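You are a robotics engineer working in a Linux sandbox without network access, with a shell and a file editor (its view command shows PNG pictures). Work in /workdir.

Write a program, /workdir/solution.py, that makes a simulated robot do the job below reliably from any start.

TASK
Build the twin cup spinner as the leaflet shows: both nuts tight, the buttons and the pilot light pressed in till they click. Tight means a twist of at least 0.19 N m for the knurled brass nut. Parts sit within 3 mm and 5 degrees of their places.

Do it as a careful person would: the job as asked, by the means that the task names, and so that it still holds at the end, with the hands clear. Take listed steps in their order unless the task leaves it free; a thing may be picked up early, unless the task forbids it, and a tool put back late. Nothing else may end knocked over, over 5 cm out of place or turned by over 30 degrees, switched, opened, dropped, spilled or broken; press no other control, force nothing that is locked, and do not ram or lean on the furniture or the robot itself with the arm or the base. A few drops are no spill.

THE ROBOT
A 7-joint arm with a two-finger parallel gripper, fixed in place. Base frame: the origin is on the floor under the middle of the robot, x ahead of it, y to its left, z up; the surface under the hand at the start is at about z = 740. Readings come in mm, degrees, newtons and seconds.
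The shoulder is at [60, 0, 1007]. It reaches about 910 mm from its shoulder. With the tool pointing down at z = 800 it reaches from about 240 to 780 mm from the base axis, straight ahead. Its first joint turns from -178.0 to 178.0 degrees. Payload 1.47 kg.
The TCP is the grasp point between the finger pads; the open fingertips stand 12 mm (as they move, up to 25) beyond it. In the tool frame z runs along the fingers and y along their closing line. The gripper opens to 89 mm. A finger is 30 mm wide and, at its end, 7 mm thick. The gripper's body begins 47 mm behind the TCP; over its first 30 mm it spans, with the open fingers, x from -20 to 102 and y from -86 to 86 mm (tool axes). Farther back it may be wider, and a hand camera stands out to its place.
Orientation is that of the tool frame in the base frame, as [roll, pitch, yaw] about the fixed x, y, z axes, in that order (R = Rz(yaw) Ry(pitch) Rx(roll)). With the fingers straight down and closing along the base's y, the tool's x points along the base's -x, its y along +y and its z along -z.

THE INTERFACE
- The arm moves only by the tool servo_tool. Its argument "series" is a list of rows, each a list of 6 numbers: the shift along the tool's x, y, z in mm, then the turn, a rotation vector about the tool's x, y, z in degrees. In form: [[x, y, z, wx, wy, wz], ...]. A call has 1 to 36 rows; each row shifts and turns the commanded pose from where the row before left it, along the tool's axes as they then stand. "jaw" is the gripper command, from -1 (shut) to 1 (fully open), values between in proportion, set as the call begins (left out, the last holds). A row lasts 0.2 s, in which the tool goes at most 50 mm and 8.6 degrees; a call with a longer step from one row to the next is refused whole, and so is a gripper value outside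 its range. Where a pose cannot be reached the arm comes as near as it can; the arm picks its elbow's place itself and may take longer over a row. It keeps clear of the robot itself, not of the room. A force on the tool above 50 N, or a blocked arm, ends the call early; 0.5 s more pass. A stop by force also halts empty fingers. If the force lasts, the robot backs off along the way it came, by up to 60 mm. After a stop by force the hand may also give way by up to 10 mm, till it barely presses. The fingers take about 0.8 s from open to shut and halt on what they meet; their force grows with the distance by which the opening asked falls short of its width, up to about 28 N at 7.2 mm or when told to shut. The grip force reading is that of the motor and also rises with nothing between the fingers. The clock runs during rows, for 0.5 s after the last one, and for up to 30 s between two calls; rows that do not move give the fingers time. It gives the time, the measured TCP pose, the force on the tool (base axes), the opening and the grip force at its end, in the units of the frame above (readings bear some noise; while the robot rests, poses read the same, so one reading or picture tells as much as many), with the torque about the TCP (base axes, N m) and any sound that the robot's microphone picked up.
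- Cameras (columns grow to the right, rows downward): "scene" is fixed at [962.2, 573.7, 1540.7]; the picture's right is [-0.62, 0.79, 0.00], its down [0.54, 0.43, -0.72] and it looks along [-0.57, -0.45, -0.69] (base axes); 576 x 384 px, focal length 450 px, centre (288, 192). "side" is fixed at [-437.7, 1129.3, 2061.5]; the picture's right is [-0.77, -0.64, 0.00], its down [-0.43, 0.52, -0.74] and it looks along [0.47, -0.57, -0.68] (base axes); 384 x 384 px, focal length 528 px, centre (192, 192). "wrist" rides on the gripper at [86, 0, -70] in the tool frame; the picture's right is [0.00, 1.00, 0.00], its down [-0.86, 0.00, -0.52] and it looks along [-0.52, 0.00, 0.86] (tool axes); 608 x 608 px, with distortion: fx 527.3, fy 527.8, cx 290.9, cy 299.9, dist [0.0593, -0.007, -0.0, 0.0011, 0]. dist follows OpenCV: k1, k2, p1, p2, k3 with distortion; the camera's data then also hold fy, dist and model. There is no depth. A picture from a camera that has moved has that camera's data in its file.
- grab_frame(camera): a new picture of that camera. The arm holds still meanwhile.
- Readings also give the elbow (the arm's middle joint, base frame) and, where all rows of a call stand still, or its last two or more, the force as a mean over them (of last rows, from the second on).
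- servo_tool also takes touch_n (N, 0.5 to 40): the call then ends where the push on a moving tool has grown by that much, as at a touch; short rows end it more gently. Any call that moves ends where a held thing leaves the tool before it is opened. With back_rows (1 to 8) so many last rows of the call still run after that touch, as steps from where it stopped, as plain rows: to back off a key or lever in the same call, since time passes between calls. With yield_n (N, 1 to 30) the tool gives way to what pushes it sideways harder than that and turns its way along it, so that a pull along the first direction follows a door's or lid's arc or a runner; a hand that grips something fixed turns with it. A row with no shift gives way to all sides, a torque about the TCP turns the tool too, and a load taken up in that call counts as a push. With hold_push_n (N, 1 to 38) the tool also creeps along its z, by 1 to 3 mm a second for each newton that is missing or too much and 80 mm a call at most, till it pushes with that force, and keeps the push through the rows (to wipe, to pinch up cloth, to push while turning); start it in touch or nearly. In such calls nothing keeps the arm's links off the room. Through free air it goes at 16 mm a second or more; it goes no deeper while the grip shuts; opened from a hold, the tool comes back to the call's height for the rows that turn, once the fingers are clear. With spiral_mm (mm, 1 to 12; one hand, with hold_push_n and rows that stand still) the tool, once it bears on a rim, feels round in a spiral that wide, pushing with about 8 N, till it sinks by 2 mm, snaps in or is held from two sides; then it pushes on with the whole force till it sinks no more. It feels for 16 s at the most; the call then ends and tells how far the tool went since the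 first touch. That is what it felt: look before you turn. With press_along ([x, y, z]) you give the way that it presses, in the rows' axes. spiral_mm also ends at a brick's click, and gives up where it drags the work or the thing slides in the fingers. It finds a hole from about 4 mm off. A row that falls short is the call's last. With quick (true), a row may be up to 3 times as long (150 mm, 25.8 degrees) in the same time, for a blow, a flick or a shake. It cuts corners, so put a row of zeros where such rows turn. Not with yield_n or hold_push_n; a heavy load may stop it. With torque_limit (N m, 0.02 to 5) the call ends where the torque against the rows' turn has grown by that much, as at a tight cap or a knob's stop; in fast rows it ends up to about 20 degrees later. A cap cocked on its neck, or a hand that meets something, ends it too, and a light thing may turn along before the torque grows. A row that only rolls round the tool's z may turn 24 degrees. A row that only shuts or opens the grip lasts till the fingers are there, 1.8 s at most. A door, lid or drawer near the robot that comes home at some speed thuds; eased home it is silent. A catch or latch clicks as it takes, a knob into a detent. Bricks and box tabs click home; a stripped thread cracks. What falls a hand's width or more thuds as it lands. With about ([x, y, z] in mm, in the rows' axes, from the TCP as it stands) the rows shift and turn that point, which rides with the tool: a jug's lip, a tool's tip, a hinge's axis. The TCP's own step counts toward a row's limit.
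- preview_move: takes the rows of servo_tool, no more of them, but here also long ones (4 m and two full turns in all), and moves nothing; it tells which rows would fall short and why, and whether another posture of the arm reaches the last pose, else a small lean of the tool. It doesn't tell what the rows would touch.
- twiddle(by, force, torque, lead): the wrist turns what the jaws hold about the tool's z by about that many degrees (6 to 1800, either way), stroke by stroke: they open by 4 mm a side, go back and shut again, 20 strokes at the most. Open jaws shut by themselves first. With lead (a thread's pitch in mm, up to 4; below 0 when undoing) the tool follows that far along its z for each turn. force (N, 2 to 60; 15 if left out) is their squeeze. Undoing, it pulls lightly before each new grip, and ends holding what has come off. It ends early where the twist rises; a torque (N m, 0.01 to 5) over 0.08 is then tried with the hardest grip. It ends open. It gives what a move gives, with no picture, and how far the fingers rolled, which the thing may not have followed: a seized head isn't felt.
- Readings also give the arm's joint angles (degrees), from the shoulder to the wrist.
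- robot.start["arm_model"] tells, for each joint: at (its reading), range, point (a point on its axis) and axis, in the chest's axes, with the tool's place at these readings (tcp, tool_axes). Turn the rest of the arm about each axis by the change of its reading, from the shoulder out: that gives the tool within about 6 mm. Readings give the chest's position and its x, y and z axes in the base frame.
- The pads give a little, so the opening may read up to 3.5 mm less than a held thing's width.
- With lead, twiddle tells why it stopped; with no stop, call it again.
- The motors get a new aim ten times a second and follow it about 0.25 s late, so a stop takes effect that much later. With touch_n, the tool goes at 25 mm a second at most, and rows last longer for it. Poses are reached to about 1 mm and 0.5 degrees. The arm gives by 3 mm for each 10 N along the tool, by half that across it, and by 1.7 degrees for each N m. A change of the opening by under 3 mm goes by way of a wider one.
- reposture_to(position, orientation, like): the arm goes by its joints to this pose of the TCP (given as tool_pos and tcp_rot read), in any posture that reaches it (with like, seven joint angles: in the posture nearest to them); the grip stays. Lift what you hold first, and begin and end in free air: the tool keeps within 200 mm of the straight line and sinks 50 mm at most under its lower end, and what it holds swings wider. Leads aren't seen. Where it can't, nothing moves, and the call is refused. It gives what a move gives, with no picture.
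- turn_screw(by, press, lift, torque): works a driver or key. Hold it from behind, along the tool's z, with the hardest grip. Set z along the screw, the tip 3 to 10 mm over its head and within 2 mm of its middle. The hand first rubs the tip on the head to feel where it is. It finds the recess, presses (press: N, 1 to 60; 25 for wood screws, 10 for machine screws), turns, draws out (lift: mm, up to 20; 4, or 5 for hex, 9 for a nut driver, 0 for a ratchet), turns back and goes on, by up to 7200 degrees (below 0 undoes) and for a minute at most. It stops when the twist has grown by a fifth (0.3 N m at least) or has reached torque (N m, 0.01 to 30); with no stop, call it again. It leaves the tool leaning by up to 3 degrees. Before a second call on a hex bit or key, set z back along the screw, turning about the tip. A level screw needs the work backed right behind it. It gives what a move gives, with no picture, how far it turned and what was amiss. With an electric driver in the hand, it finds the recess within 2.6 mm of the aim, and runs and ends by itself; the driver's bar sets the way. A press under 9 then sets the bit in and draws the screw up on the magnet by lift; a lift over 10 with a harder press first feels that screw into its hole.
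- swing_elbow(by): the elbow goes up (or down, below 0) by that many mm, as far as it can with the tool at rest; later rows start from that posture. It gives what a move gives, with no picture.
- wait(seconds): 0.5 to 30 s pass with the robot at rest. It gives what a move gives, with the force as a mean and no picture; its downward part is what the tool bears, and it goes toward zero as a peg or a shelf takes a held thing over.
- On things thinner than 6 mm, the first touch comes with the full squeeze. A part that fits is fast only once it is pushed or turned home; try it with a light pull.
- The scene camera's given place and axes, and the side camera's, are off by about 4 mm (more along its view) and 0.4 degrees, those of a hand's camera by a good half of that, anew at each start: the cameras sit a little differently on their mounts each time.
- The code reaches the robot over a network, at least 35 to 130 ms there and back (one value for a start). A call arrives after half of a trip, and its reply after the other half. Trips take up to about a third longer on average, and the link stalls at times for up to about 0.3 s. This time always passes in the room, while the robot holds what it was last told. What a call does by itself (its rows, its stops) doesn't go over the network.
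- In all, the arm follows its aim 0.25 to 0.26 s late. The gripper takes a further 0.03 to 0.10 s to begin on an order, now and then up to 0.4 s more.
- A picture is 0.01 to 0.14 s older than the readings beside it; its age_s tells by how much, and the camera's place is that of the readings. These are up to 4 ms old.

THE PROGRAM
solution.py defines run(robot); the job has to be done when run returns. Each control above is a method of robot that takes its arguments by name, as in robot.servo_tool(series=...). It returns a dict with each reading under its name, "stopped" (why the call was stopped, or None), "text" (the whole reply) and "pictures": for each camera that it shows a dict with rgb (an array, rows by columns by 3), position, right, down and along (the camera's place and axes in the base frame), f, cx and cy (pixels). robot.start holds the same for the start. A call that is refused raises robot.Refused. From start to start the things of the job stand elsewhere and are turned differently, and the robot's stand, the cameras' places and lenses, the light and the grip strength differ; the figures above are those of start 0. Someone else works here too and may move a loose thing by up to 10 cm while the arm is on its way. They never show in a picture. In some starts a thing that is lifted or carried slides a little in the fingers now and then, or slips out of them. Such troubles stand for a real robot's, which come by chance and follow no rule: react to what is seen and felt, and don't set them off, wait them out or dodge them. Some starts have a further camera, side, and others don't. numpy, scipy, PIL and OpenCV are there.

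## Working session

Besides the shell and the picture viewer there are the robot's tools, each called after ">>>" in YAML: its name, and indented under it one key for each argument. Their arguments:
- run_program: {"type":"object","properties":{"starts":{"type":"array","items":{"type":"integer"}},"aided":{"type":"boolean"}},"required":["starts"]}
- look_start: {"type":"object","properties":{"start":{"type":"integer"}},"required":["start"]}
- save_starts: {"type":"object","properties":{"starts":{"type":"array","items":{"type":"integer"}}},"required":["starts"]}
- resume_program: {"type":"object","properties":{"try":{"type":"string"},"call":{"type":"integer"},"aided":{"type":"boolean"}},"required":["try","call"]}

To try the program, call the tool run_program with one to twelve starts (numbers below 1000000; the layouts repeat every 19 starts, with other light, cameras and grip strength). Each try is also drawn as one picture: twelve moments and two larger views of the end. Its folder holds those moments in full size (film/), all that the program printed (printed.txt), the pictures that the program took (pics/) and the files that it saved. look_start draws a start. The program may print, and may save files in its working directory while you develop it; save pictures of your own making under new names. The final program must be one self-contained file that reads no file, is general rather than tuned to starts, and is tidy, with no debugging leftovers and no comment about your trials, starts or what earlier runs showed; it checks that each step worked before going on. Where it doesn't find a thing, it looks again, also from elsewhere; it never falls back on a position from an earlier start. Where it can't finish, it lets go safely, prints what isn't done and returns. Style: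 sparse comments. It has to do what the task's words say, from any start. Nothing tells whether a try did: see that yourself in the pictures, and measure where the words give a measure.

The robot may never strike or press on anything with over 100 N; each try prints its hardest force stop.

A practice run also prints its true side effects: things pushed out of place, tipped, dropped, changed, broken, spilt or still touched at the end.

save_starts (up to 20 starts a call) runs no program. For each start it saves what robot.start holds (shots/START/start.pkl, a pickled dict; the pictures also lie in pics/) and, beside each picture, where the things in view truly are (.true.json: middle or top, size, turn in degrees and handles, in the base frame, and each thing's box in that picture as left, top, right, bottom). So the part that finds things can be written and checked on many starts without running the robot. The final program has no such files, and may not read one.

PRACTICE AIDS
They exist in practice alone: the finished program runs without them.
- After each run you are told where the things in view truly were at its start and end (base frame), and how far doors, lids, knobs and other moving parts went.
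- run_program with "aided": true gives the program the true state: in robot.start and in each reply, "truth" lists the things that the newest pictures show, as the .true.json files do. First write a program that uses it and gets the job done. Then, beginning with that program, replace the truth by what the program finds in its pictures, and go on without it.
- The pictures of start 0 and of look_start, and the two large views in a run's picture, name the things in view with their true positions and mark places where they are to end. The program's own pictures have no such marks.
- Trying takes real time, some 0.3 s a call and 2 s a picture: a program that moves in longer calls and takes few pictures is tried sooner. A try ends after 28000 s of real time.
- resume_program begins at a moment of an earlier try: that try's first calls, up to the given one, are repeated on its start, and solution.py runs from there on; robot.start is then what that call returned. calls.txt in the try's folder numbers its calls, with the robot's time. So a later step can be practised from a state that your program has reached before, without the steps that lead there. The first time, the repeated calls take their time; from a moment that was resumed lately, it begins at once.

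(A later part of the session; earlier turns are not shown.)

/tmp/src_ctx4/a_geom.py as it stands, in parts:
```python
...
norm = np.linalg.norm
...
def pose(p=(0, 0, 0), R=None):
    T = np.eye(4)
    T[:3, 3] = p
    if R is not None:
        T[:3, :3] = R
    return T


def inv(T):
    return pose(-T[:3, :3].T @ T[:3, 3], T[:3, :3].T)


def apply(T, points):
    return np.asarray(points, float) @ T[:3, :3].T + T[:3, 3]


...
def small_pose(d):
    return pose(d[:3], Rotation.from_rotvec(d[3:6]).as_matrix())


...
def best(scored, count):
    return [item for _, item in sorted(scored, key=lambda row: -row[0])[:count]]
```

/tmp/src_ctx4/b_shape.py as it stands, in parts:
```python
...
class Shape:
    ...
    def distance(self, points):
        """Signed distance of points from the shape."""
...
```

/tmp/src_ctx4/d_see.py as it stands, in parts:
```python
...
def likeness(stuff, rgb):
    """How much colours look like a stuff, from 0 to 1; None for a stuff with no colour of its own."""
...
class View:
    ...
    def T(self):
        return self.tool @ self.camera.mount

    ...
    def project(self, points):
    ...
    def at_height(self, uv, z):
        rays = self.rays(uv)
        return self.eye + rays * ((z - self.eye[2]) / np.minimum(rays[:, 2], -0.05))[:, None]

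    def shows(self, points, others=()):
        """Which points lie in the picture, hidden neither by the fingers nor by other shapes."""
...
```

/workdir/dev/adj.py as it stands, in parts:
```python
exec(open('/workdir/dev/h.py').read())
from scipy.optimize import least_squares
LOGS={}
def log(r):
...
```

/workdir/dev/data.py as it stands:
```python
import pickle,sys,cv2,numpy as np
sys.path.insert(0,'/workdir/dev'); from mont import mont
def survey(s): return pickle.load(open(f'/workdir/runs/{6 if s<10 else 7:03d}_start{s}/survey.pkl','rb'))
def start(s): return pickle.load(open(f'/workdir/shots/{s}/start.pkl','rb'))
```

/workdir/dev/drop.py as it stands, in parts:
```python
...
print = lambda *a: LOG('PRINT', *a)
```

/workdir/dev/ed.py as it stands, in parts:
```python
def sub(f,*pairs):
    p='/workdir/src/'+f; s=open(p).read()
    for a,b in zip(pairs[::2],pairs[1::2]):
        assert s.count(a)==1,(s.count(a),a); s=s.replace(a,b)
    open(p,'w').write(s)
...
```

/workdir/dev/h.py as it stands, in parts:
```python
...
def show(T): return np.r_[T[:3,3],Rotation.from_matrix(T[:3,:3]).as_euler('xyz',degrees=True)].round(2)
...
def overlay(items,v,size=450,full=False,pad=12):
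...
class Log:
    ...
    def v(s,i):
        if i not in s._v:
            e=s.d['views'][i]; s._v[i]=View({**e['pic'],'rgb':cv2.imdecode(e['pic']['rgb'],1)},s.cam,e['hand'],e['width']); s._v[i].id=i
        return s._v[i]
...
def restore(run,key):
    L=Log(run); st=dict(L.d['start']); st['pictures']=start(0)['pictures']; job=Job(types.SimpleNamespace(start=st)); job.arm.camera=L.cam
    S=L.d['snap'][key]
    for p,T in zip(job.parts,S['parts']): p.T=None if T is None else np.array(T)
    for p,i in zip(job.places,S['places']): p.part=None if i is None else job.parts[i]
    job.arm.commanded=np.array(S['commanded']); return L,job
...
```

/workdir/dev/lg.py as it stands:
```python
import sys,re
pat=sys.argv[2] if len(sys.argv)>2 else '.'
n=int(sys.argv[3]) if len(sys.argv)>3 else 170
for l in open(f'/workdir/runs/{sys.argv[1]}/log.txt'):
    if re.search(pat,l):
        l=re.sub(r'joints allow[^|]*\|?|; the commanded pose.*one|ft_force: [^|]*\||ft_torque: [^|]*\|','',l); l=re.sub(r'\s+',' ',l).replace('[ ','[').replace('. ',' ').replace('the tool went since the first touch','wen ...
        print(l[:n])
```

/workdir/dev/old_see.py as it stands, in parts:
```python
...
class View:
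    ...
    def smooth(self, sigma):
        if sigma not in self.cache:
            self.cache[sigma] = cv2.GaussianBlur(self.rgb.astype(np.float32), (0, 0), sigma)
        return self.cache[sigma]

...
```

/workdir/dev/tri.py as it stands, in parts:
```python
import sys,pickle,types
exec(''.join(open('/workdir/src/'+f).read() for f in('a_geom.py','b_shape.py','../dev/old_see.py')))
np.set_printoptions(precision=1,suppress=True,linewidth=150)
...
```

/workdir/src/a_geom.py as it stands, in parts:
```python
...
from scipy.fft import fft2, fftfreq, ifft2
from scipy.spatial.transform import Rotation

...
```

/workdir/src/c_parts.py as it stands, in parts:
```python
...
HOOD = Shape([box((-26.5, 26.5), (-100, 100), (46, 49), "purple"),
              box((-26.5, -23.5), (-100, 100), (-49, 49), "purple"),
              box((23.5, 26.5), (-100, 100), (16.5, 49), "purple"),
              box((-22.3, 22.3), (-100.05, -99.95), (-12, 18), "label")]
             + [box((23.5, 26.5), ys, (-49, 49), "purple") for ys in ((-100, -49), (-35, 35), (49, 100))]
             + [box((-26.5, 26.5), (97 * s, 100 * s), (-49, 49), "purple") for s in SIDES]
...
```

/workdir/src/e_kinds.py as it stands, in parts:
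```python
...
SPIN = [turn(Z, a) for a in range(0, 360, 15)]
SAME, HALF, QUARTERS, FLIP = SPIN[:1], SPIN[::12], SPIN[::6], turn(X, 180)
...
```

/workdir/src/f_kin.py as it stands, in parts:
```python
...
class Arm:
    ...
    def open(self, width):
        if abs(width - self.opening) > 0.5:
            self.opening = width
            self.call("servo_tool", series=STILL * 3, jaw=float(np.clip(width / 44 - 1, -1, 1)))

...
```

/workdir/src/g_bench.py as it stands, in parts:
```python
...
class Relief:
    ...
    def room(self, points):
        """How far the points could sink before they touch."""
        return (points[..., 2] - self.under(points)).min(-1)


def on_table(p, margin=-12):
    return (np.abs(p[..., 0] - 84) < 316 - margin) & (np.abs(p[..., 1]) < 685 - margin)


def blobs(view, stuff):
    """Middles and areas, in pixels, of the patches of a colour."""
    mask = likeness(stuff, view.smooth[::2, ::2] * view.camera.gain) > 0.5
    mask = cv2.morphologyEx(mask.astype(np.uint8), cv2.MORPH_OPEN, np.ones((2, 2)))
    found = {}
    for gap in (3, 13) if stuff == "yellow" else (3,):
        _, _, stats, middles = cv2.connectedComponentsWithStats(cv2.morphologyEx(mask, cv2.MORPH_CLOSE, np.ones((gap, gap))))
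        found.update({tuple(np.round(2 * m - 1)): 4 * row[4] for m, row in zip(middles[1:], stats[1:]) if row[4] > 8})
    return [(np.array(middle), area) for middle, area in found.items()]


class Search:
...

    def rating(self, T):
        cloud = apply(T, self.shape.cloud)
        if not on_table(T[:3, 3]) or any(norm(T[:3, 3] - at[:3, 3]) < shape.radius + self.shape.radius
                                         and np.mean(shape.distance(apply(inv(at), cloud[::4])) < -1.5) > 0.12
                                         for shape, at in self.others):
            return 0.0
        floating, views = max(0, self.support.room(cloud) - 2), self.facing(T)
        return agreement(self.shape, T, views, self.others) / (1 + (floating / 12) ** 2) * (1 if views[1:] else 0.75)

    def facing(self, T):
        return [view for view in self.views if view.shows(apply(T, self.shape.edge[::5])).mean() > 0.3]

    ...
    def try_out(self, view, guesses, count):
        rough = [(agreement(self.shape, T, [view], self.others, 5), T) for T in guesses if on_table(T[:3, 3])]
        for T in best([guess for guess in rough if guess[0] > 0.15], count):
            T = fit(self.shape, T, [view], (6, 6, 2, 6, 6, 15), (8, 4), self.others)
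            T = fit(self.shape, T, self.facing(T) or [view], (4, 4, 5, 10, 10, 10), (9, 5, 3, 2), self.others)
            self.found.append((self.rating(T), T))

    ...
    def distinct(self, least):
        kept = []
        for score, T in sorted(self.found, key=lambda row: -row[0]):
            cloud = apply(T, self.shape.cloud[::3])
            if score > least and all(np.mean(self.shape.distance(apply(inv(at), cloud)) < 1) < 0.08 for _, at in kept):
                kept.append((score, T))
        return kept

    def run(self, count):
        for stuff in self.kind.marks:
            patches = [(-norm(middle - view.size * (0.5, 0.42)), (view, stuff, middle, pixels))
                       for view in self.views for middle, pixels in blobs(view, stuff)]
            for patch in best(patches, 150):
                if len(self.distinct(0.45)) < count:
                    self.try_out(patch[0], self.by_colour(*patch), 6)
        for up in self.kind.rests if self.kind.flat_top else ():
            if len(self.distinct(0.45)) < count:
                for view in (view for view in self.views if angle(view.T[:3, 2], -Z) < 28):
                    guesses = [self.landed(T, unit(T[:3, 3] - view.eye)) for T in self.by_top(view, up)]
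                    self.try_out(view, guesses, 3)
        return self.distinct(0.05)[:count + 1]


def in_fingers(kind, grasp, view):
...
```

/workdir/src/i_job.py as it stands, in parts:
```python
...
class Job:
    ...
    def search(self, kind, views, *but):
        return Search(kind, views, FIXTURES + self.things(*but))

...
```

```bash
cd /workdir && python3 dev/lg.py 015_start30 '.' 250 | awk -F'[][|]' '$2>=236 && $2<=336' | cut -c1-250; python3 dev/lg.py 015_start30 'wind|twiddle|nut \[' 260 | head -60 | cut -c1-230
```

```text
[236|527s] inspect motor [-151.4 -155.1 25.7 0 -0 20.8] 0.63 17.17 [58, 59] 
[236|527s] plan motor True [-148.2 -153.9 55.2 -180 30 20.8] [42 102.7 91.5 180 30 -90 ] 46 64.00 16.00 
[240|530s] pregrasp [-0.1 0 0.2 0.1 0.1 -0.2] 0.82 [60] 
[242|532s] closed 46.10 46 [0.3 -0.4 -0.9 0.1 0.1 0.2] [0.0, 0.3, 0.1] 
[245|537s] inhand [0 -0.1 0 ] [-0.59 0.29 0.31] 0.80 46.10 [61] 
[250|546s] inhand [-0 3.3 -0 ] [5.68 0.02 8.5 ] 0.70 46.10 [62] 
[260|556s] lower [0.08 0.29 -0.02] [0.0, 0.2, 0.3] True 
[264|559s] placed motor [-0.45 0.19 0.02] [0.49 0.6 ] 0.61 [63] 
[264|559s] ==== place 1 motor robot time 427.50 [47.6, 39.7, 2.4, 77.8, 35.5, 64.6, 78.2] 
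[272|565s] inspect motor [-105.4 452.1 13.4 -0 0 -38.9] 0.48 22.48 [64, 65] 
[272|565s] plan motor True [-129.1 441.8 52.8 -180 -15 51.1] [-64.9 118 101.4 180 -15 0 ] 20 38.00 65 
[276|568s] pregrasp [0.1 -0.6 0.7 -0.1 0.1 0 ] 0.78 [66] 
[278|570s] closed 20.10 20 [0.1 -0.8 -0.4 -0.1 -0.2 0.1] [-0.1, -0.2, -0.7] 
[281|574s] inhand [-0.2 -0.3 -0 ] [0.24 0.42 0.27] 0.61 20.10 [67] 
[286|582s] inhand [-0.1 -3 -0 ] [-1.65 0.04 1.75] 0.77 20.10 [68] 
[296|590s] lower [0.62 0.22 9.75] [0.7, -0.9, -1.0] True 
[297|611s] spiral [-1.14 -0.84 -0.95] mean force: [0.83, -0.39, 4.19] | width: 20.1 | went: [-0.3, -2.0, -0.5] 
[301|618s] placed motor [-0.94 -2.2 -0.02] [2.39 2.92] 0.33 [69] 
[301|618s] ==== place 1 motor robot time 500.30 [66.1, 9.3, 1.8, 125.0, -15.4, 27.2, 33.7] 
[309|626s] inspect motor [-45 103.4 61.7 -0 0 -89.1] 0.63 17.59 [70, 71] 
[309|627s] plan motor True [-27.2 115.7 104.8 -180 0 0.9] [-24 118 105.1 180 0 0 ] 20 38.00 70 
[313|630s] pregrasp [-0.1 -0.1 0.1 -0.1 -0.1 -0 ] 0.73 [72] 
[315|633s] closed 19.60 20 [0.5 -0.1 0 0.3 0.2 0 ] [0.0, -0.3, 2.1] 
[318|639s] inhand [-0.1 -0.7 0.1] [-0.1 0.23 0.12] 0.76 19.60 [73] 
[323|646s] inhand [0 -0.4 0.1] [-0.04 0.06 0.1 ] 0.74 19.60 [74] 
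[331|654s] lower [1.24 -0.54 12.11] [0.1, -0.2, 0.7] True 
[332|676s] spiral [0.25 -1.95 12.21] mean force: [0.4, -1.16, 4.63] | width: 19.6 | went: [0.1, -1.7, 0.0] 
[67|282s] spot nut [((0.75), [-194.0, 454.0, -5.0]), ((0.65), [151.0, 297.0, -3.0])] 
[761|1370s] inspect nut [156.4 295.7 -1.8 10.4 -27.5 162.6] 0.50 99.00 [154, 155] 
[789|1402s] inspect nut [-132.1 -224.2 7.1 -0 0 169.5] 0.73 22.43 [159, 160] 
[822|1434s] nut [0.11 0.28 -0.14] 24.60 [0.2, 0.4, 0.4] 
[826|1446s] wind 0 [83.53 124.43 140.83] width: 24.1 | 
[830|1458s] wind 1 [83.6 124.5 140.03] width: 24.3 | 
[834|1469s] wind 2 [83.46 124.5 140.13] width: 24.8 | 
[838|1479s] wind 3 [83.95 124.28 139.73] width: 24.8 | 
[842|1490s] wind 4 [84.23 124.42 140.93] width: 25.0 | 
[846|1501s] wind 5 [83.74 124.78 139.83] width: 24.4 | 
[850|1513s] wind 6 [84.3 124.35 139.83] width: 24.4 | 
[854|1523s] wind 7 [83.95 124.42 139.73] width: 24.8 | 
[858|1534s] wind 8 [83.95 124.56 140.03] width: 24.9 | 
[862|1545s] wind 9 [83.88 124.49 140.83] width: 24.9 | 
[866|1556s] wind 10 [83.6 124.64 140.23] width: 24.5 | 
[870|1568s] wind 11 [83.6 124.64 140.23] width: 24.3 | 
[878|1575s] nut [0.32 0.07 0.56] 24.90 [0.4, 0.0, 0.0] 
[882|1586s] wind 0 [83.73 124.07 138.03] width: 24.5 | 
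[886|1597s] wind 1 [84.3 123.92 137.33] width: 24.9 | 
[890|1611s] wind 2 [84.44 123.92 138.33] width: 25.0 | 
[894|1625s] wind 3 [83.25 124.85 137.63] width: 24.8 | 
[898|1642s] wind 4 [83.74 124.35 137.83] width: 24.5 | 
[902|1658s] wind 5 [84.02 124.35 137.13] width: 24.2 | 
[906|1675s] wind 6 [83.53 124.57 138.03] width: 24.3 | 
[910|1689s] wind 7 [83.67 124.71 137.83] width: 24.7 | 
[914|1703s] wind 8 [83.88 124.77 138.13] width: 24.7 | 
[918|1718s] wind 9 [83.53 124.71 137.63] width: 25.0 | 
[922|1733s] wind 10 [83.88 124.35 137.73] width: 24.6 | stopped in row 19: the torque grew by the amount asked 
[926|1740s] wind 11 [84.15 123.78 138.53] width: 24.7 | stopped in row 4: the torque grew by the amount asked 
[942|1754s] placed nut [0.39 -0.24 -0.18] [0.5 0.4] 0.72 [164, 165, 166, 167] 
[949|1761s] inspect nut [-187 457.7 -5.2 180 0 178.6] 0.68 15.14 [168, 169] 
[977|1794s] inspect nut [-131.9 -215.3 12.4 179.9 -90 -150.9] 0.56 22.38 [173, 174] 
[1020|1839s] spot nut [((0.52), [-160.0, -160.0, 13.0])] 
[1026|1845s] inspect nut [-160 -160.5 11.8 -179.9 -90 -154.4] 0.51 99.00 [185, 186] 
[1070|1896s] spot nut [((0.77), [-130.0, -225.0, 7.0])] 
[1076|1901s] inspect nut [-129.7 -225.3 7.1 0 0 -7.1] 0.63 13.04 [198, 199] 
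[1109|1934s] nut [1.06 0.49 -0.08] 24.70 [-2.9, 0.8, -0.2] 
[1110|1986s] twiddle [-84.15 123.73 135.06] -42.40 mean force: [-0.18, -0.02, -0.06] | width: 37.9 | fingers rolled: 1090.0 | strokes: 7 
[1126|1996s] nut [-0.01 0.01 -0.28] 24.30 [1.4, -0.8, -0.7] 
[1127|2070s] !! twiddle mean force: [0.08, 0.05, 0.02] | width: 37.9 | fingers rolled: 1041.0 | strokes: 8 | stopped: the twist at the wrist rose to the torque asked for 
[1127|2070s] twiddle [-83.79 124.5 132.36] -27.40 mean force: [0.08, 0.05, 0.02] | width: 37.9 | fingers rolled: 1041.0 | strokes: 8 | stopped: the twist at the wrist rose to the torque asked for 
[1142|2082s] placed nut [0.14 -0.31 0.05] [0.34 0.17] 0.86 [203, 204, 205, 206] 
```

```bash
cd /workdir && python3 dev/lg.py 015_start31 'DROP|TROUBLE|SKIPPED|spot|plan (hood|nut)|shove|spiral|inspect (hood|nut)|placed' 210 | sed -n '11,70p' | cut -c1-210
```

```text
[86|359s] DROP motor [-130.8 359 54.1 0.3 -1.2 97 ] 
[89|360s] TROUBLE dropped 
[122|389s] spot motor [((0.63), [-151.0, 351.0, 26.0])] 
[145|441s] spiral [-1.99 1.01 -0.91] mean force: [1.69, -0.87, 4.32] | width: 20.0 | went: [-2.2, -0.4, -0.4] 
[149|445s] placed motor [-0.3 0.42 0.06] [0.52 0.8 ] 0.76 [40] 
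[180|483s] placed motor [0.11 0.32 -0.07] [0.35 0.38] 0.60 [46] 
[216|532s] placed spacer tube [0.2 0.22 0.38] [0.49 0.15] 0.59 [52] 
[250|582s] placed spacer tube [-0.31 -0.39 0.15] [0.52 0.03] 0.70 [58] 
[257|588s] inspect hood [20.1 239.1 48.2 0 -0 92.5] 0.86 21.24 [59, 60] 
[257|589s] plan hood True [20.1 239.1 92.4 180 -0 -177.5] [0 124 99.2 180 0 0 ] 53 71.00 0.00 
[268|611s] DROP hood [9.4 157.4 184.6 0.2 0.1 -36.7] 
[271|614s] TROUBLE dropped 
[297|641s] spot hood [] 
[357|751s] spot hood [] 
[384|787s] spot hood [] 
[444|908s] spot hood [] 
[444|908s] TROUBLE a hood was not found 
[471|939s] spot hood [] 
[531|1039s] spot hood [] 
[531|1039s] TROUBLE a hood was not found 
[546|1061s] SKIPPED hood 
[553|1068s] inspect nut [164.7 318.5 -5.7 -180 0 -0.4] 0.00 0.77 [151, 152] 
[565|1081s] spot nut [((0.69), [225.0, 405.0, -5.0])] 
[571|1086s] inspect nut [224.6 404.9 -4 0 0 -1.3] 0.68 0.87 [157, 158] 
[576|1090s] inspect nut [224.7 405.1 -4.4 0 0 -2.3] 0.72 6.06 [157, 158, 159] 
[579|1094s] inspect nut [224.8 405 -4.4 0 0 2.8] 0.69 7.89 [157, 158, 159, 160] 
[582|1098s] inspect nut [224.9 405 -4.5 0 0 1.4] 0.71 13.51 [157, 158, 159, 160, 161] 
[582|1112s] TROUBLE there is no way to take the nut 
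[605|1136s] inspect nut [4.9 403.8 6.5 -0 -0 41.9] 0.71 99.00 [166, 167] 
[605|1138s] plan nut True [4.9 403.8 28 180 -0 26.9] [84 124 132.5 180 0 -0 ] 25.20 43.20 0.00 
[615|1148s] DROP nut [3.9 404.1 65.2 0.2 -0.5 -153.1] 
[618|1150s] TROUBLE dropped 
[646|1174s] spot nut [((0.83), [5.0, 403.0, 7.0])] 
[652|1179s] inspect nut [4.7 403.5 7 -0 -0 8.8] 0.77 99.00 [178, 179] 
[652|1182s] plan nut True [4.7 403.5 28.5 180 -0 23.8] [84 124 132.5 180 0 30 ] 25.20 43.20 0.00 
[857|1700s] placed nut [-0.02 0.04 -0.22] [0.22 0.29] 0.76 [183, 184, 185, 186] 
[864|1707s] inspect nut [226.4 405.1 -3.3 -178.6 -13.9 5.2] 0.61 0.37 [187, 188] 
[869|1711s] inspect nut [225 404.9 -4.5 -0 -0 3.6] 0.69 0.11 [187, 188, 189] 
[872|1716s] inspect nut [224.9 404.9 -4.5 0 -0 5.8] 0.69 4.33 [187, 188, 189, 190] 
[875|1720s] inspect nut [225 404.9 -4.6 0 0 -2.2] 0.71 6.42 [187, 188, 189, 190, 191] 
[875|1731s] TROUBLE there is no way to take the nut 
[897|1754s] inspect nut [224.5 404.9 -4.3 0 0 -3.2] 0.73 0.10 [196, 197] 
[900|1758s] inspect nut [224.8 405.1 -4.7 -0 0 -1.5] 0.68 -0.37 [196, 197, 198] 
[903|1761s] inspect nut [224.8 405.1 -4.6 -0 0 -0.7] 0.71 2.02 [196, 197, 198, 199] 
[906|1763s] inspect nut [224.8 405.1 -4.6 -0 0 4.5] 0.72 7.80 [196, 197, 198, 199, 200] 
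[906|1772s] TROUBLE there is no way to take the nut 
[922|1790s] SKIPPED nut 
[922|1790s] SKIPPED pilot light 
[922|1790s] SKIPPED button 
[922|1790s] SKIPPED button 
[939|1808s] DROP roller post [-75.9 7.8 73.3 -0.5 0.3 -90.1] 
[942|1810s] TROUBLE dropped 
[969|1833s] spot roller post [((0.62), [-76.0, 8.0, 29.0]), ((0.1), [-156.0, -42.0, 71.0])] 
[1000|1867s] placed roller post [-0.05 -0.12 0.26] [0.29 0.35] 0.91 [222] 
[1033|1898s] placed roller post [0.38 -0.28 0.2 ] [0.51 0.31] 0.87 [228] 
[1060|1929s] placed roller [0.79 -0.28 0.6 ] [1.03 0.38] 0.78 [234] 
[1079|1949s] DROP roller [-53.5 -255.3 41 -89.9 -14.8 -179.9] 
[1082|1950s] TROUBLE dropped 
[1110|1977s] spot roller [((0.53), [-55.0, -255.0, 14.0])] 
[1142|2013s] placed roller [-0.09 -0.01 0.18] [0.2 0.78] 0.75 [252] 
```

View /workdir/runs/015_start31/film.png

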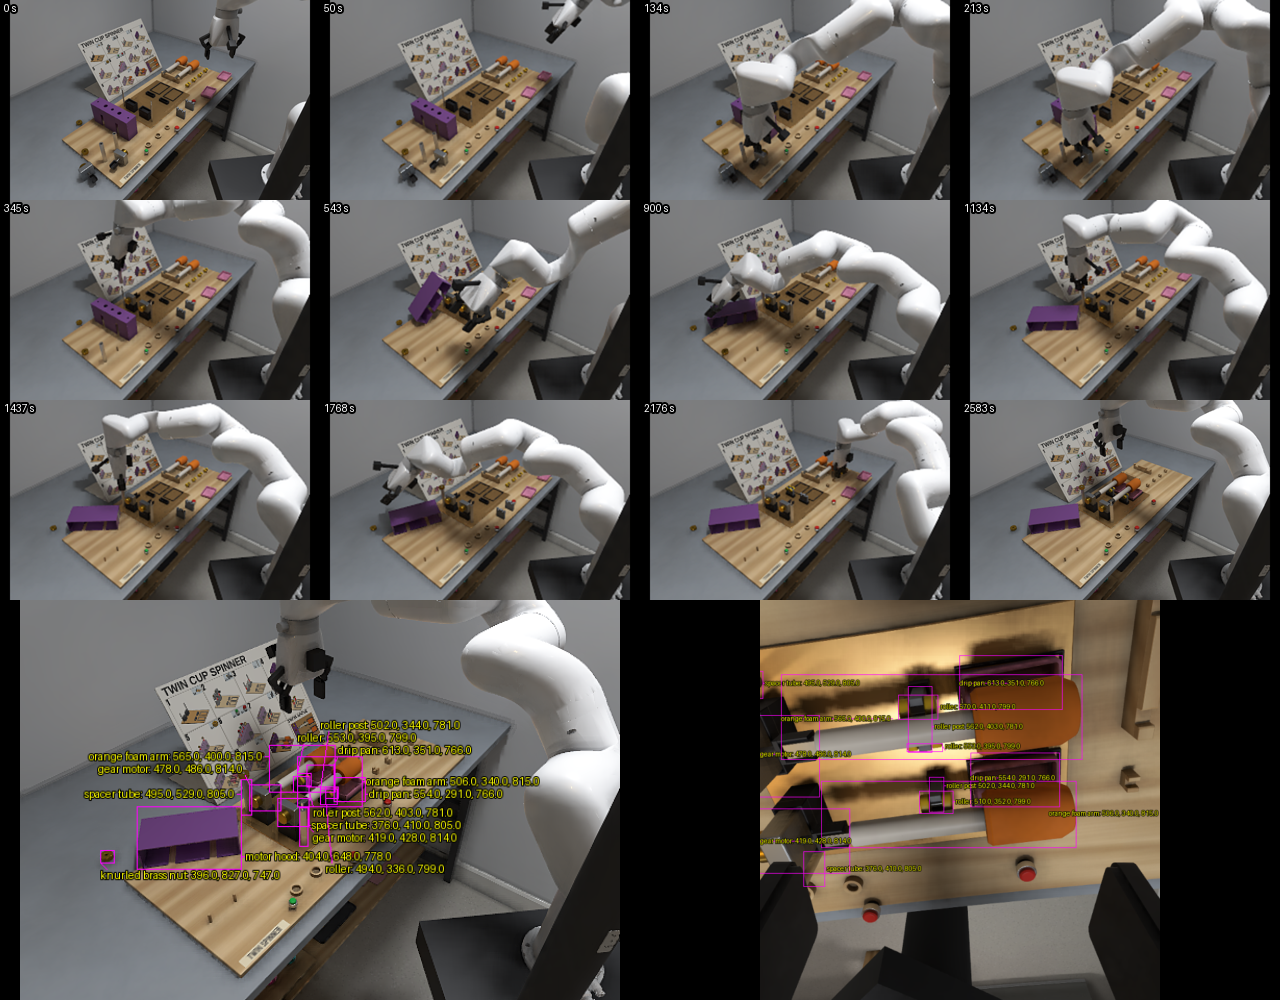

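```bash
cd /workdir && w(){ python3 dev/lg.py $1 '.' 250 | awk -F'[][|]' "\$2>=$2 && \$2<=$3" | cut -c1-230; echo; }; w 015_start28 175 190;  w 015_start33 785 830; w 015_start34 822 866; w 015_start37 740 790
```

```text
[175|468s] inspect motor [-26.7 23.6 44.1 117.8 -49.5 149 ] 0.75 8.67 [47, 48] 
[175|470s] plan motor False [-29 30 46.9 -144.6 6.7 -81.5] [-154.2 -497.6 31.5 180 30 -30 ] 46 56.00 10.00 
[180|474s] pregrasp [0.1 -0.1 0.1 -0.1 -0.1 -0 ] 0.68 [49] 
[182|477s] closed 45.60 46 [0.8 0.1 1 -0 0 0.1] [-0.6, 0.2, -0.3] 
[185|482s] inhand [-0.1 0.3 -0.1] [-0.34 0.03 0.33] 0.71 45.60 [50] 
[187|484s] refused [12.8, 21.5, 59.1, 117.8, 122.6, -22.6, -28.4] 
[188|486s] PRINT Trying again: the arm fell short 
[188|486s] TROUBLE the arm fell short 
[190|487s] refused [22.4, 81.2, 100.2, 30.2, 96.7, -89.0, -117.5] 

[791|1526s] inspect button [-172 259 10.9 0 -0 -3.5] 0.78 99.00 [194, 195] 
[791|1532s] plan button True [-172 259 32.9 -180 0 -48.5] [38.1 123.4 129.7 180 0 15 ] 21 39.00 0.00 
[795|1537s] pregrasp [-0 -0.1 -0 -0 -0 0 ] 0.86 [196] 
[796|1539s] PRINT Trying again: the fingers met something beside the button 
[796|1539s] TROUBLE the fingers met something beside the button 
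[813|1559s] board [0 0.1 -0 0 -0 -0 ] 0.82 0.82 
[813|1559s] ==== place 8 button robot time 1376.00 [40.0, 21.0, 1.9, 89.8, -0.7, 54.0, 0.3] 
[820|1567s] inspect button [-171.9 258.9 10.9 -0 0 131.1] 0.78 99.00 [201, 202] 
[820|1570s] plan button True [-171.9 258.9 33 180 0 116.1] [38.1 123.4 129.7 180 0 15 ] 21 39.00 0.00 
[824|1577s] pregrasp [-0 -0 -0 0 -0 -0.] 0.85 [203] 
[826|1581s] closed 22.10 21 [0.6 3.3 -5 -0.6 0.1 0.2] [1.2, 2.3, 6.9] 
[829|1587s] inhand [0.1 -1.1 0 ] [0.04 -0.03 -0.26] 0.70 22.10 [204] 
[830|1589s] DROP button [-171.5 258.4 114.8 -0.2 -1.1 -64 ] 

[829|1734s] inspect button [96.1 358.1 10.4 -0 0 113.6] 0.74 99.00 [184, 185] 
[829|1738s] plan button False [91.1 355.9 31.7 180 -15 23.6] [-19.8 267.2 32.4 180 -15 30 ] 21 39.00 0.00 
[833|1742s] pregrasp [0.1 0.1 0.2 0 0 0 ] 0.83 [186] 
[834|1744s] PRINT Trying again: the fingers met something beside the button 
[834|1744s] TROUBLE the fingers met something beside the button 
[851|1759s] board [0.1 -0.1 -0 0 0 -0 ] 0.72 0.71 
[851|1760s] ==== place 9 button robot time 1785.70 [44.2, 21.9, -1.2, 84.0, 0.5, 74.0, -28.1] 
[858|1765s] inspect button [95.9 357.8 10.8 0 0 -152.7] 0.78 99.00 [191, 192] 
[858|1769s] plan button False [92.9 353.2 32.2 180 -15 57.3] [-19.8 267.2 32.4 180 -15 30 ] 21 39.00 0.00 
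[862|1773s] pregrasp [-0.1 0 -0.2 0 0 -0 ] 0.81 [193] 
[864|1777s] closed 19.60 21 [4.9 2.4 -8.5 -0.3 0.8 0.1] [1.0, 0.7, 10.1] 
[865|1779s] !! servo_tool width: 0.0 | stopped in row 8: the held thing left the tool 
[865|1779s] PRINT Trying again: stopped in row 8: the held thing left the tool 
[865|1779s] TROUBLE stopped in row 8: the held thing left the tool 

[743|1703s] inspect button [-138.9 147.6 10.9 -1.4 7.5 4 ] 0.72 99.00 [164, 165] 
[743|1708s] plan button False [-139.2 152.8 32.3 -172.7 12.3 125.9] [9.8 277.8 32.4 180 15 30 ] 21 39.00 0.00 
[749|1714s] pregrasp [-0 -0 -0.1 0 0 -0.2] 0.51 [166] 
[751|1716s] closed 23.00 21 [-0.5 -0.8 -0.3 0 -0.1 -0.1] [-0.9, 0.2, -0.7] 
[752|1717s] PRINT Trying again: the fingers missed the button 
[752|1717s] TROUBLE the fingers missed the button 
[768|1730s] board [-0 0 -0 0 -0 0.] 0.65 0.65 
[768|1730s] ==== place 8 button robot time 1644.40 [-39.7, -43.2, -0.3, 166.8, 61.4, 46.7, -100.1] 
[777|1737s] inspect button [-139.6 146.7 10.6 0 -0 -55.3] 0.67 99.00 [171, 172] 
[777|1742s] plan button False [-136.7 145.4 34.3 -180 15 154.7] [2.2 273.4 34.7 180 15 30 ] 21 31.00 9.00 
[781|1746s] pregrasp [0 -0 0 0 -0 0.] 0.76 [173] 
[783|1748s] closed 21.80 21 [0.2 -0.4 0 -0 0 0.1] [0.2, -0.3, 0.2] 
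[786|1753s] inhand [0.1 -0.7 -0 ] [-0.3 -0.1 -0.39] 0.60 21.80 [174] 
```

```bash
cd /workdir && grep -a -i "refus" runs/01[0-5]_*/log.txt | cut -c1-330 | head -40; cat dev/hook.py
```

```text
runs/011_start12/log.txt:[147|371s] TROUBLE reposture_to was refused: it found no way there; nothing moved 
runs/011_start12/log.txt:[172|408s] TROUBLE reposture_to was refused: it found no way there; nothing moved 
runs/011_start12/log.txt:[198|451s] TROUBLE reposture_to was refused: it found no way there; nothing moved 
runs/011_start12/log.txt:[223|502s] TROUBLE reposture_to was refused: it found no way there; nothing moved 
runs/011_start12/log.txt:[278|584s] TROUBLE reposture_to was refused: it found no way there; nothing moved 
runs/011_start12/log.txt:[303|619s] TROUBLE reposture_to was refused: it found no way there; nothing moved 
runs/011_start12/log.txt:[329|652s] TROUBLE reposture_to was refused: it found no way there; nothing moved 
runs/011_start12/log.txt:[354|690s] TROUBLE reposture_to was refused: it found no way there; nothing moved 
runs/011_start2/log.txt:[133|357s] TROUBLE reposture_to was refused: it found no way there; nothing moved 
runs/012_start14/log.txt:[275|515s] refused [65.1, 28.5, 0.2, 93.8, -18.8, 30.3, 32.2] 
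runs/012_start16/log.txt:[210|467s] refused [32.6, 31.6, 5.2, 117.1, 108.4, 41.0, -146.5] 
runs/012_start16/log.txt:[241|513s] refused [58.2, 16.6, 0.9, 111.2, 1.3, 22.3, -2.8] 
runs/012_start17/log.txt:[311|615s] refused [93.9, 11.2, 5.5, 127.3, -23.9, 36.2, -102.1] 
runs/013_start1/log.txt:[266|703s] refused [17.9, -20.4, -1.0, 151.0, 24.8, 31.2, 65.3] 
runs/013_start1/log.txt:[371|1046s] refused [61.3, -15.5, -1.9, 157.8, -25.4, 33.4, -96.1] 
runs/013_start1/log.txt:[894|1826s] refused [-15.6, -52.2, -2.2, 154.9, 22.3, 81.8, -122.0] 
runs/013_start11/log.txt:[662|1372s] refused [5.7, 14.6, 4.8, 140.9, 100.2, 50.9, -151.9] 
runs/013_start11/log.txt:[669|1385s] refused [34.8, 24.3, -11.4, 109.8, 16.2, 59.2, 28.9] 
runs/013_start11/log.txt:[722|1473s] refused [7.4, 14.8, 3.0, 140.5, 100.1, 51.2, -152.0] 
runs/013_start14/log.txt:[180|413s] refused [94.9, 57.1, 0.4, 36.2, -14.3, 91.7, -70.0] 
runs/014_start1/log.txt:[511|1602s] refused [60.0, -15.6, 0.1, 157.3, -24.6, 34.2, -95.9] 
runs/014_start14/log.txt:[172|635s] refused [94.3, 56.5, 1.7, 37.4, -15.5, 91.6, -69.4] 
runs/014_start6/log.txt:[121|465s] refused [74.3, 60.0, 0.6, 50.3, -28.0, 51.2, -120.0] 
runs/014_start6/log.txt:[337|967s] refused [79.1, -8.4, -3.9, 149.0, -3.6, 36.3, -146.1] 
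runs/014_start7/log.txt:[347|1219s] refused [70.8, -22.1, -1.7, 169.4, -36.4, 30.1, -149.0] 
runs/014_start8/log.txt:[544|1993s] refused [51.2, 48.5, -0.1, 66.1, 5.6, 52.1, 86.1] 
runs/015_start21/log.txt:[189|534s] refused [1.3, -12.5, -5.6, 140.0, 36.0, 37.5, 104.9] 
runs/015_start28/log.txt:[187|484s] refused [12.8, 21.5, 59.1, 117.8, 122.6, -22.6, -28.4] 
runs/015_start28/log.txt:[190|487s] refused [22.4, 81.2, 100.2, 30.2, 96.7, -89.0, -117.5] 
runs/015_start28/log.txt:[523|1160s] refused [9.4, 1.6, -11.6, 130.7, 25.4, 20.8, 141.2] 
runs/015_start28/log.txt:[1084|2445s] refused [82.9, 37.4, -0.3, 105.4, -1.4, -10.9, 1.3] 
runs/015_start28/log.txt:[1211|2618s] refused [88.4, 19.5, -3.4, 128.4, -61.3, 5.7, -107.9] 
runs/015_start31/log.txt:[169|464s] refused [83.2, 20.5, 6.9, 95.6, -33.6, 48.8, -111.3] 
runs/015_start33/log.txt:[323|669s] refused [94.3, 55.1, 1.8, 39.7, -15.4, 90.7, -69.0] 


# ---- dev hook
import pickle, time, traceback, os
np.set_printoptions(precision=2, suppress=True, linewidth=200)
_EV, _VIEWS, _ST = [], [], dict(n=0, t0=time.time())
def SHOW(T): return np.r_[T[:3, 3], Rotation.from_matrix(T[:3, :3]).as_euler('xyz', degrees=True)].round(1)
def TEXT(r): return ' | '.join(l for l in r['text'].split('\n') if l.split(':')[0] not in ('time', 'tool_pos', 'tcp_rot', 'grasp_force', 'joint angles', 'elbow', 'chest position', 'chest axes'))
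_SH = {id(v): k for k, v in list(globals().items()) if isinstance(v, Shape)}
def LOG(*a, **k):
    if k.pop('skip', 0): return
    if 'views' in k: k['views'] = [v.id for v in k['views']]
    if 'others' in k: k['others'] = [(_SH[id(s)], T) for s, T in k['others']]
    if k: k.setdefault('kind', _ST.get('kind')); _EV.append((a[0], k))
    _ST['out'].write(' '.join([f"[{_ST['n']}|{time.time()-_ST['t0']:.0f}s]"] + [f'{x:.2f}' if isinstance(x, float) else str(np.array(x)) if isinstance(x, tuple) else str(x) for x in a] + [str(k.get('views', ''))]).replace('np.float64', '') + '\n')
_vi = View.__init__
def _vinit(self, picture, camera, hand, width):
    _vi(self, picture, camera, hand, width); self.id = len(_VIEWS)
    _VIEWS.append(dict(pic={**picture, 'rgb': cv2.imencode('.png', picture['rgb'], [cv2.IMWRITE_PNG_COMPRESSION, 1])[1]}, hand=hand, width=width))
View.__init__ = _vinit
class _Proxy:
    def __init__(s, r): s.r = r; s.start = r.start; s.Refused = r.Refused
    def __getattr__(s, n):
        f = getattr(s.r, n)
        def g(**k):
            _ST['n'] += 1; r = f(**k)
            if 'heard' in r['text'] or (r.get('stopped') and 'as was asked' not in r['stopped']): LOG('  !!', n, TEXT(r))
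            return r
        return g
_build = Job.build
def _b(self, place):
    _ST['kind'] = place.kind.name; _ST['job'] = self; i = self.places.index(place)
    LOG('==== place', i, place.kind.name, 'robot time', self.arm.reading['time'], self.arm.reading['joint angles'])
    _ST.setdefault('snap', {}).setdefault(i + 100 * (place.tries - 1), dict(call=_ST['n'], i=i, cam={k: v.tolist() for k, v in self.arm.camera.__dict__.items()}, commanded=self.arm.commanded.tolist(), opening=float(self.arm.opening),
        parts=[None if p.T is None else p.T.tolist() for p in self.parts], places=[self.parts.index(p.part) if p.part in self.parts else None for p in self.places]))
    if i >= STOP_AT: raise SystemExit
    if i in SKIP: place.part = Part(place.kind); place.part.T = place.T; return
    return _build(self, place)
Job.build = _b
_survey = Job.survey
def _s(self):
    _ST['job'] = self
    if not RESUME: return _survey(self)
    for k, v in RESUME['cam'].items(): setattr(self.arm.camera, k, np.array(v, np.float32 if k == 'gain' else float))
    self.arm.commanded = np.array(RESUME['commanded']); self.arm.opening = RESUME['opening']; _ST['n'] = RESUME['call']
    for p, T in zip(self.parts, RESUME['parts']): p.T = None if T is None else np.array(T)
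    for p, i in zip(self.places, RESUME['places']): p.part = None if i is None else self.parts[i]
Job.survey = _s
_run = run
def run(robot):
    _ST['out'] = open('log.txt', 'w', buffering=1); _ST['t0'] = time.time()
    if RESUME and 'arm_model' not in robot.start: robot.start['arm_model'] = RESUME['arm_model']
    if RESUME and not robot.start.get('pictures', {}).get('wrist'): robot.start['pictures'] = dict(wrist=dict(position=[0, 0, 0], down=[0, 1, 0], along=[0, 0, 1]))
    try: _run(_Proxy(robot))
    except SystemExit: pass
    except BaseException: LOG(traceback.format_exc()); print(traceback.format_exc()[-300:])
    job = _ST.get('job')
    pickle.dump(dict(ev=_EV, views=_VIEWS, cam=job.arm.camera.__dict__, snap=_ST.get('snap'), start={k: v for k, v in robot.start.items() if k != 'pictures'}), open('log.pkl', 'wb'))
```

```bash
cd /workdir && cat > dev/slips.py <<'EOF'
import glob,re,sys
import numpy as np
for f in sorted(glob.glob('/workdir/runs/*/log.txt')):
    run=f.split('/')[-2]
    if int(run[:3])<int(sys.argv[1]): continue
    out=[];n=0;kind=None;w=None
    for l in open(f,errors='ignore'):
        m=re.search(r'\] plan ([a-z ]+) (True|False) .*\] ([\d.]+) ([\d.]+) ([\d.]+)',l)
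        if m: n+=1;kind=m.group(1);w=m.group(3);c=m.group(5)
        if 'TROUBLE' in l and ('left the tool' in l or 'not in the fingers' in l): out.append(f'{n}:{kind}/{w}/{c}'+('L' if 'left' in l else 'N'))
        m=re.search(r'inhand \[(.*?)\] \[(.*?)\]',l)
        if m:
            a,b=(np.array(x.split(),float) for x in m.groups())
            if np.linalg.norm(b)>1.8: out.append(f'{n}:{kind[:5]}~{np.linalg.norm(b):.0f}')
    print(run,n,' '.join(out))
EOF
python3 dev/slips.py 9
```

```text
009_start0 0 Traceback (most recent call last):
  File "/workdir/dev/slips.py", line 14, in <module>
    if np.linalg.norm(b)>1.8: out.append(f'{n}:{kind[:5]}~{np.linalg.norm(b):.0f}')
                                                ~~~~^^^^
TypeError: 'NoneType' object is not subscriptable
```

```bash
cd /workdir && python3 dev/slips.py 10
```

```text
Traceback (most recent call last):
  File "/workdir/dev/slips.py", line 14, in <module>
    if np.linalg.norm(b)>1.8: out.append(f'{n}:{kind[:5]}~{np.linalg.norm(b):.0f}')
                                                ~~~~^^^^
TypeError: 'NoneType' object is not subscriptable
```

```bash
cd /workdir && grep -a " plan " runs/010_*/log.txt runs/011_*/log.txt runs/012_*/log.txt | awk -F: '!s[$1]++' | cut -c1-200 | head -8; sed -i 's/kind=None;w=None/kind="?";w=c=None/' dev/slips.py; python3 dev/slips.py 10
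```

```text
runs/010_start0/log.txt:[71|145s] plan True [-185.3  386.7   58.5 -180.   -15.   114.1] [ 42. 107.  95. 180. -15.  90.] 46 64.00 
runs/010_start12/log.txt:[91|195s] plan True [-147.5  342.1   68.7  180.    -0.  -172.6] [ 60.  118.  105.1 180.    0.    0. ] 20 38.00 
runs/010_start9/log.txt:[71|139s] plan True [  90.6  304.4   63.8 -180.   -15.    26.4] [ 19.1 118.  101.4 180.  -15.    0. ] 20 26.00 
runs/011_start0/log.txt:[71|210s] plan True [-185.7  385.7   59.1 -180.   -15.   113.6] [ 42. 107.  95. 180. -15.  90.] 46 64.00 
runs/011_start12/log.txt:[76|250s] plan True [-148.   343.8   69.  -180.    -0.  -172.8] [ 60.  118.  105.1 180.    0.    0. ] 20 38.00 
runs/011_start2/log.txt:[77|264s] plan True [ 116.   335.1   58.7 -180.   -15.    90. ] [ 42. 107.  95. 180. -15.  90.] 46 64.00 
runs/011_start9/log.txt:[71|237s] plan True [  90.4  303.7   65.6 -180.   -15.    26.4] [ 19.1 118.  101.4 180.  -15.    0. ] 20 30.00 
runs/012_start10/log.txt:[77|263s] plan hood False [  7.8 218.   92.3 180.  -15.    0. ] [-121.1  558.2   80.9  180.   -15.    60. ] 53 71.00 0.00 
010_start0 0 0:?~2
010_start12 0 0:?/None/NoneL
010_start9 0 0:?~2
011_start0 0 
011_start12 0 0:?/None/NoneL 0:?/None/NoneL
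011_start2 0 0:?/None/NoneL
011_start9 0 
012_start10 23 
012_start14 16 
012_start16 23 5:hood~4 9:nut~18
012_start17 25 
013_start1 9 5:hood~5
013_start11 32 6:hood/53/0.00L 8:nut/25.20/10.00L 12:nut/25.20/10.00L 14:nut/25.20/10.00N 15:nut/25.20/10.00N 16:nut/25.20/10.00N 17:nut~11 17:nut/25.20/10.00N 18:nut~19 30:drip ~6
013_start14 11 
013_start3 23 
014_start1 28 4:motor/46/16.00L 23:drip pan/54/0.00L 27:foam ~3
014_start13 21 
014_start14 23 
014_start4 22 
014_start5 21 
014_start6 24 
014_start7 22 1:motor~6 2:motor~6 22:foam ~4
014_start8 23 1:motor~3 21:drip ~8
015_start19 33 2:motor/46/16.00L 5:motor/20/60L
015_start21 31 
015_start28 31 1:motor/20/70L 6:motor/20/70L 8:motor/46/5.00L
015_start30 44 1:motor/46/0.00L 4:motor/20/60L 5:motor~10 6:motor~2 22:nut/25.20/10.00L 35:rolle~8 35:roller/26.80/0.00N
015_start31 21 
015_start33 32 3:motor/46/11.00L 6:motor~5 14:butto~5 25:drip ~4 30:foam ~18 30:foam arm/21.80/0.00N 31:foam arm/21.80/0.00L
015_start34 30 4:spacer tube/14/125L 14:button/21/0.00L
015_start37 29 
```

```bash
cd /workdir && export OMP_NUM_THREADS=1 OPENBLAS_NUM_THREADS=1 && rm -rf dev/src_bak_015 && cp -r src dev/src_bak_015 && cat dev/ed.py && python3 - <<'EOF'
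exec(open('dev/ed.py').read())
sub('a_geom', "from scipy.spatial.transform import Rotation", "from scipy.optimize import least_squares\nfrom scipy.spatial.transform import Rotation")
sub('g_bench', '''    def rating(self, T):
        cloud = apply(T, self.shape.cloud)
        if not on_table(T[:3, 3]) or any(norm(T[:3, 3] - at[:3, 3]) < shape.radius + self.shape.radius
                                         and np.mean(shape.distance(apply(inv(at), cloud[::4])) < -1.5) > 0.12
                                         for shape, at in self.others):
            return 0.0
        floating, views = max(0, self.support.room(cloud) - 2), self.facing(T)
''', '''    def by_hull(self, stuff):
        """Fits the part's box, however it leans, to how far its colour reaches toward each side of the pictures."""
        ways, cloud, extents = np.array(SPIN)[:, :2, 0], self.shape.cloud, []
        corners = list(itertools.product(*zip(cloud.min(0), cloud.max(0))))
        for view in self.views:
            uv = 2 * np.argwhere(stain(view, stuff, 3))[:, ::-1]
            if len(uv) > 1000:
                rim = uv[(uv @ ways.T).argmax(0)]
                free = view.shows(view.at_height(rim + 10 * ways, 50))
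                extents.append((free.sum(), (view, rim[free], ways[free], uv.mean(0))))
        extents = best([row for row in extents if row[0] > 5], 6)

        def miss(d):
            return np.concatenate([(view.project(apply(small_pose(d), corners)) @ ways.T).max(0) - (rim * ways).sum(1)
                                   for view, rim, ways, _ in extents])
        for view, _, _, middle in extents[:1]:
            fits = [least_squares(miss, np.r_[view.at_height(middle, 60)[0], spin], x_scale=np.repeat([50, 1], 3),
                                  loss="soft_l1", max_nfev=40) for spin in Rotation.random(40, 0).as_rotvec()]
            self.try_out(view, [small_pose(d) @ pose(R=R) for d in best([(-found.cost, found.x) for found in fits], 8)
                                for R in SAME + self.kind.lookalikes], 8)

    def clashes(self, T):
        """Whether a part at T would reach into a known thing, or be the same as one."""
        cloud = apply(T, self.shape.cloud[::4])
        return any(np.mean(shape.distance(apply(inv(at), cloud)) < (1 if shape is self.shape else -1.5)) > 0.12
                   for shape, at in self.others if norm(T[:3, 3] - at[:3, 3]) < shape.radius + self.shape.radius)

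    def rating(self, T):
        if not on_table(T[:3, 3]) or self.clashes(T):
            return 0.0
        floating, views = max(0, self.support.room(apply(T, self.shape.cloud)) - 2), self.facing(T)
''', '''def blobs(view, stuff):
    """Middles and areas, in pixels, of the patches of a colour."""
    mask = likeness(stuff, view.smooth[::2, ::2] * view.camera.gain) > 0.5
    mask = cv2.morphologyEx(mask.astype(np.uint8), cv2.MORPH_OPEN, np.ones((2, 2)))
    found = {}
''', '''def stain(view, stuff, speck):
    """Where the picture, at half its size, has a colour."""
    mask = likeness(stuff, view.smooth[::2, ::2] * view.camera.gain) > 0.5
    return cv2.morphologyEx(mask.astype(np.uint8), cv2.MORPH_OPEN, np.ones((speck, speck)))


def blobs(view, stuff):
    """Middles and areas, in pixels, of the patches of a colour."""
    mask, found = stain(view, stuff, 2), {}
''', '''                    self.try_out(view, guesses, 3)
''', '''                    self.try_out(view, guesses, 3)
        if self.kind is hood and not self.distinct(0.45):
            self.by_hull("purple")
''')
EOF
cat > dev/t15.py <<'EOF'
exec(open('/workdir/dev/h.py').read())
L,job=restore('015_start31',104)
print(len(L.d['views']))
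for ids in (range(67,71),range(71,91),range(95,115),range(131,151)):
    vs=[L.v(i) for i in ids]; t=time.time()
    s=job.search(hood,vs); s.by_hull('purple'); r=s.distinct(0.05)
    print(list(ids)[0],round(time.time()-t,1),[(round(a,2),show(T)) for a,T in r])
    if r:
        f=s.facing(r[0][1])[:4]
        cv2.imwrite(f'/tmp/hood{ids[0]}.png',np.hstack([overlay([(HOOD,r[0][1])],v,380,full=True) for v in f]))
EOF
python3 dev/t15.py
```

```text
def sub(f,*pairs):
    p='/workdir/src/'+f; s=open(p).read()
    for a,b in zip(pairs[::2],pairs[1::2]):
        assert s.count(a)==1,(s.count(a),a); s=s.replace(a,b)
    open(p,'w').write(s)
def swap(f,a,b,new):
    """replace from marker a up to (not including) marker b"""
    p='/workdir/src/'+f; s=open(p).read(); i=s.index(a); j=s.index(b,i+1) if b else len(s)
    open(p,'w').write(s[:i]+new+s[j:])
308Traceback (most recent call last):
  File "<stdin>", line 2, in <module>
  File "<string>", line 2, in sub
FileNotFoundError: [Errno 2] No such file or directory: '/workdir/src/a_geom'
Traceback (most recent call last):
  File "/workdir/dev/t15.py", line 6, in <module>
    s=job.search(hood,vs); s.by_hull('purple'); r=s.distinct(0.05)
                           ^^^^^^^^^
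AttributeError: 'Search' object has no attribute 'by_hull'
```

```bash
cd /workdir && export OMP_NUM_THREADS=1 OPENBLAS_NUM_THREADS=1 && python3 - <<'EOF'
exec(open('dev/ed.py').read())
sub('a_geom.py', "from scipy.spatial.transform import Rotation", "from scipy.optimize import least_squares\nfrom scipy.spatial.transform import Rotation")
sub('g_bench.py', '''    def rating(self, T):
        cloud = apply(T, self.shape.cloud)
        if not on_table(T[:3, 3]) or any(norm(T[:3, 3] - at[:3, 3]) < shape.radius + self.shape.radius
                                         and np.mean(shape.distance(apply(inv(at), cloud[::4])) < -1.5) > 0.12
                                         for shape, at in self.others):
            return 0.0
        floating, views = max(0, self.support.room(cloud) - 2), self.facing(T)
''', '''    def by_hull(self, stuff):
        """Fits the part's box, however it leans, to how far its colour reaches toward each side of the pictures."""
        ways, cloud, extents = np.array(SPIN)[:, :2, 0], self.shape.cloud, []
        corners = list(itertools.product(*zip(cloud.min(0), cloud.max(0))))
        for view in self.views:
            uv = 2 * np.argwhere(stain(view, stuff, 3))[:, ::-1]
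            if len(uv) > 1000:
                rim = uv[(uv @ ways.T).argmax(0)]
                free = view.shows(view.at_height(rim + 10 * ways, 50))
                extents.append((free.sum(), (view, rim[free], ways[free], uv.mean(0))))
        extents = best([row for row in extents if row[0] > 5], 6)

        def miss(d):
            return np.concatenate([(view.project(apply(small_pose(d), corners)) @ ways.T).max(0) - (rim * ways).sum(1)
                                   for view, rim, ways, _ in extents])
        for view, _, _, middle in extents[:1]:
            fits = [least_squares(miss, np.r_[view.at_height(middle, 60)[0], spin], x_scale=np.repeat([50, 1], 3),
                                  loss="soft_l1", max_nfev=40) for spin in Rotation.random(40, 0).as_rotvec()]
            self.try_out(view, [small_pose(d) @ pose(R=R) for d in best([(-found.cost, found.x) for found in fits], 8)
                                for R in SAME + self.kind.lookalikes], 8)

    def clashes(self, T):
        """Whether a part at T would reach into a known thing, or be the same as one."""
        cloud = apply(T, self.shape.cloud[::4])
        return any(np.mean(shape.distance(apply(inv(at), cloud)) < (1 if shape is self.shape else -1.5)) > 0.12
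                   for shape, at in self.others if norm(T[:3, 3] - at[:3, 3]) < shape.radius + self.shape.radius)

    def rating(self, T):
        if not on_table(T[:3, 3]) or self.clashes(T):
            return 0.0
        floating, views = max(0, self.support.room(apply(T, self.shape.cloud)) - 2), self.facing(T)
''', '''def blobs(view, stuff):
    """Middles and areas, in pixels, of the patches of a colour."""
    mask = likeness(stuff, view.smooth[::2, ::2] * view.camera.gain) > 0.5
    mask = cv2.morphologyEx(mask.astype(np.uint8), cv2.MORPH_OPEN, np.ones((2, 2)))
    found = {}
''', '''def stain(view, stuff, speck):
    """Where the picture, at half its size, has a colour."""
    mask = likeness(stuff, view.smooth[::2, ::2] * view.camera.gain) > 0.5
    return cv2.morphologyEx(mask.astype(np.uint8), cv2.MORPH_OPEN, np.ones((speck, speck)))


def blobs(view, stuff):
    """Middles and areas, in pixels, of the patches of a colour."""
    mask, found = stain(view, stuff, 2), {}
''', '''                    self.try_out(view, guesses, 3)
''', '''                    self.try_out(view, guesses, 3)
        if self.kind is hood and not self.distinct(0.45):
            self.by_hull("purple")
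''')
EOF
python3 dev/t15.py
```

```text
308
67 6.2 [(np.float64(0.58), array([ 96.86, 189.34,  90.04,  89.89, -43.85,  74.12]))]
71 5.0 []
95 4.8 []
131 4.2 []
```

```bash
cd /workdir && export OMP_NUM_THREADS=1 OPENBLAS_NUM_THREADS=1 && cat > dev/t15b.py <<'EOF'
exec(open('/workdir/dev/h.py').read())
L,job=restore('015_start31',104)
ims=[]
ways=np.array(SPIN)[:,:2,0]
for i in range(71,91):
    v=L.v(i); m=stain(v,'purple',3)
    if m.sum()>1000:
        uv=2*np.argwhere(m)[:,::-1]; rim=uv[(uv@ways.T).argmax(0)]; free=v.shows(v.at_height(rim+10*ways,50))
        im=v.rgb[:,:,::-1].copy(); im[cv2.resize(m,(608,608))>0]//=2; im[cv2.resize(m,(608,608))>0]+=np.uint8([0,100,0])
        for p,f in zip(rim,free): cv2.circle(im,tuple(map(int,p)),7,(0,255,255) if f else (0,0,255),-1)
        ims.append(cv2.resize(im,(304,304))); print(i,m.sum(),free.sum())
ims+= [0*ims[0]]*(-len(ims)%5)
top=cv2.resize(cv2.imread('/tmp/hood67.png'),None,fx=.8,fy=.8); top=np.hstack([top,np.zeros((304,1520-top.shape[1],3),np.uint8)])
cv2.imwrite('/tmp/a.png',np.vstack([top]+[np.hstack(ims[k:k+5]) for k in range(0,len(ims),5)]))
EOF
python3 dev/t15b.py
```

```text
71 1787 24
72 4119 24
73 3648 12
75 5299 8
77 17160 15
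78 14376 10
79 1591 9
82 3893 13
86 18038 13
87 5657 3
88 1062 2
90 2779 15
```

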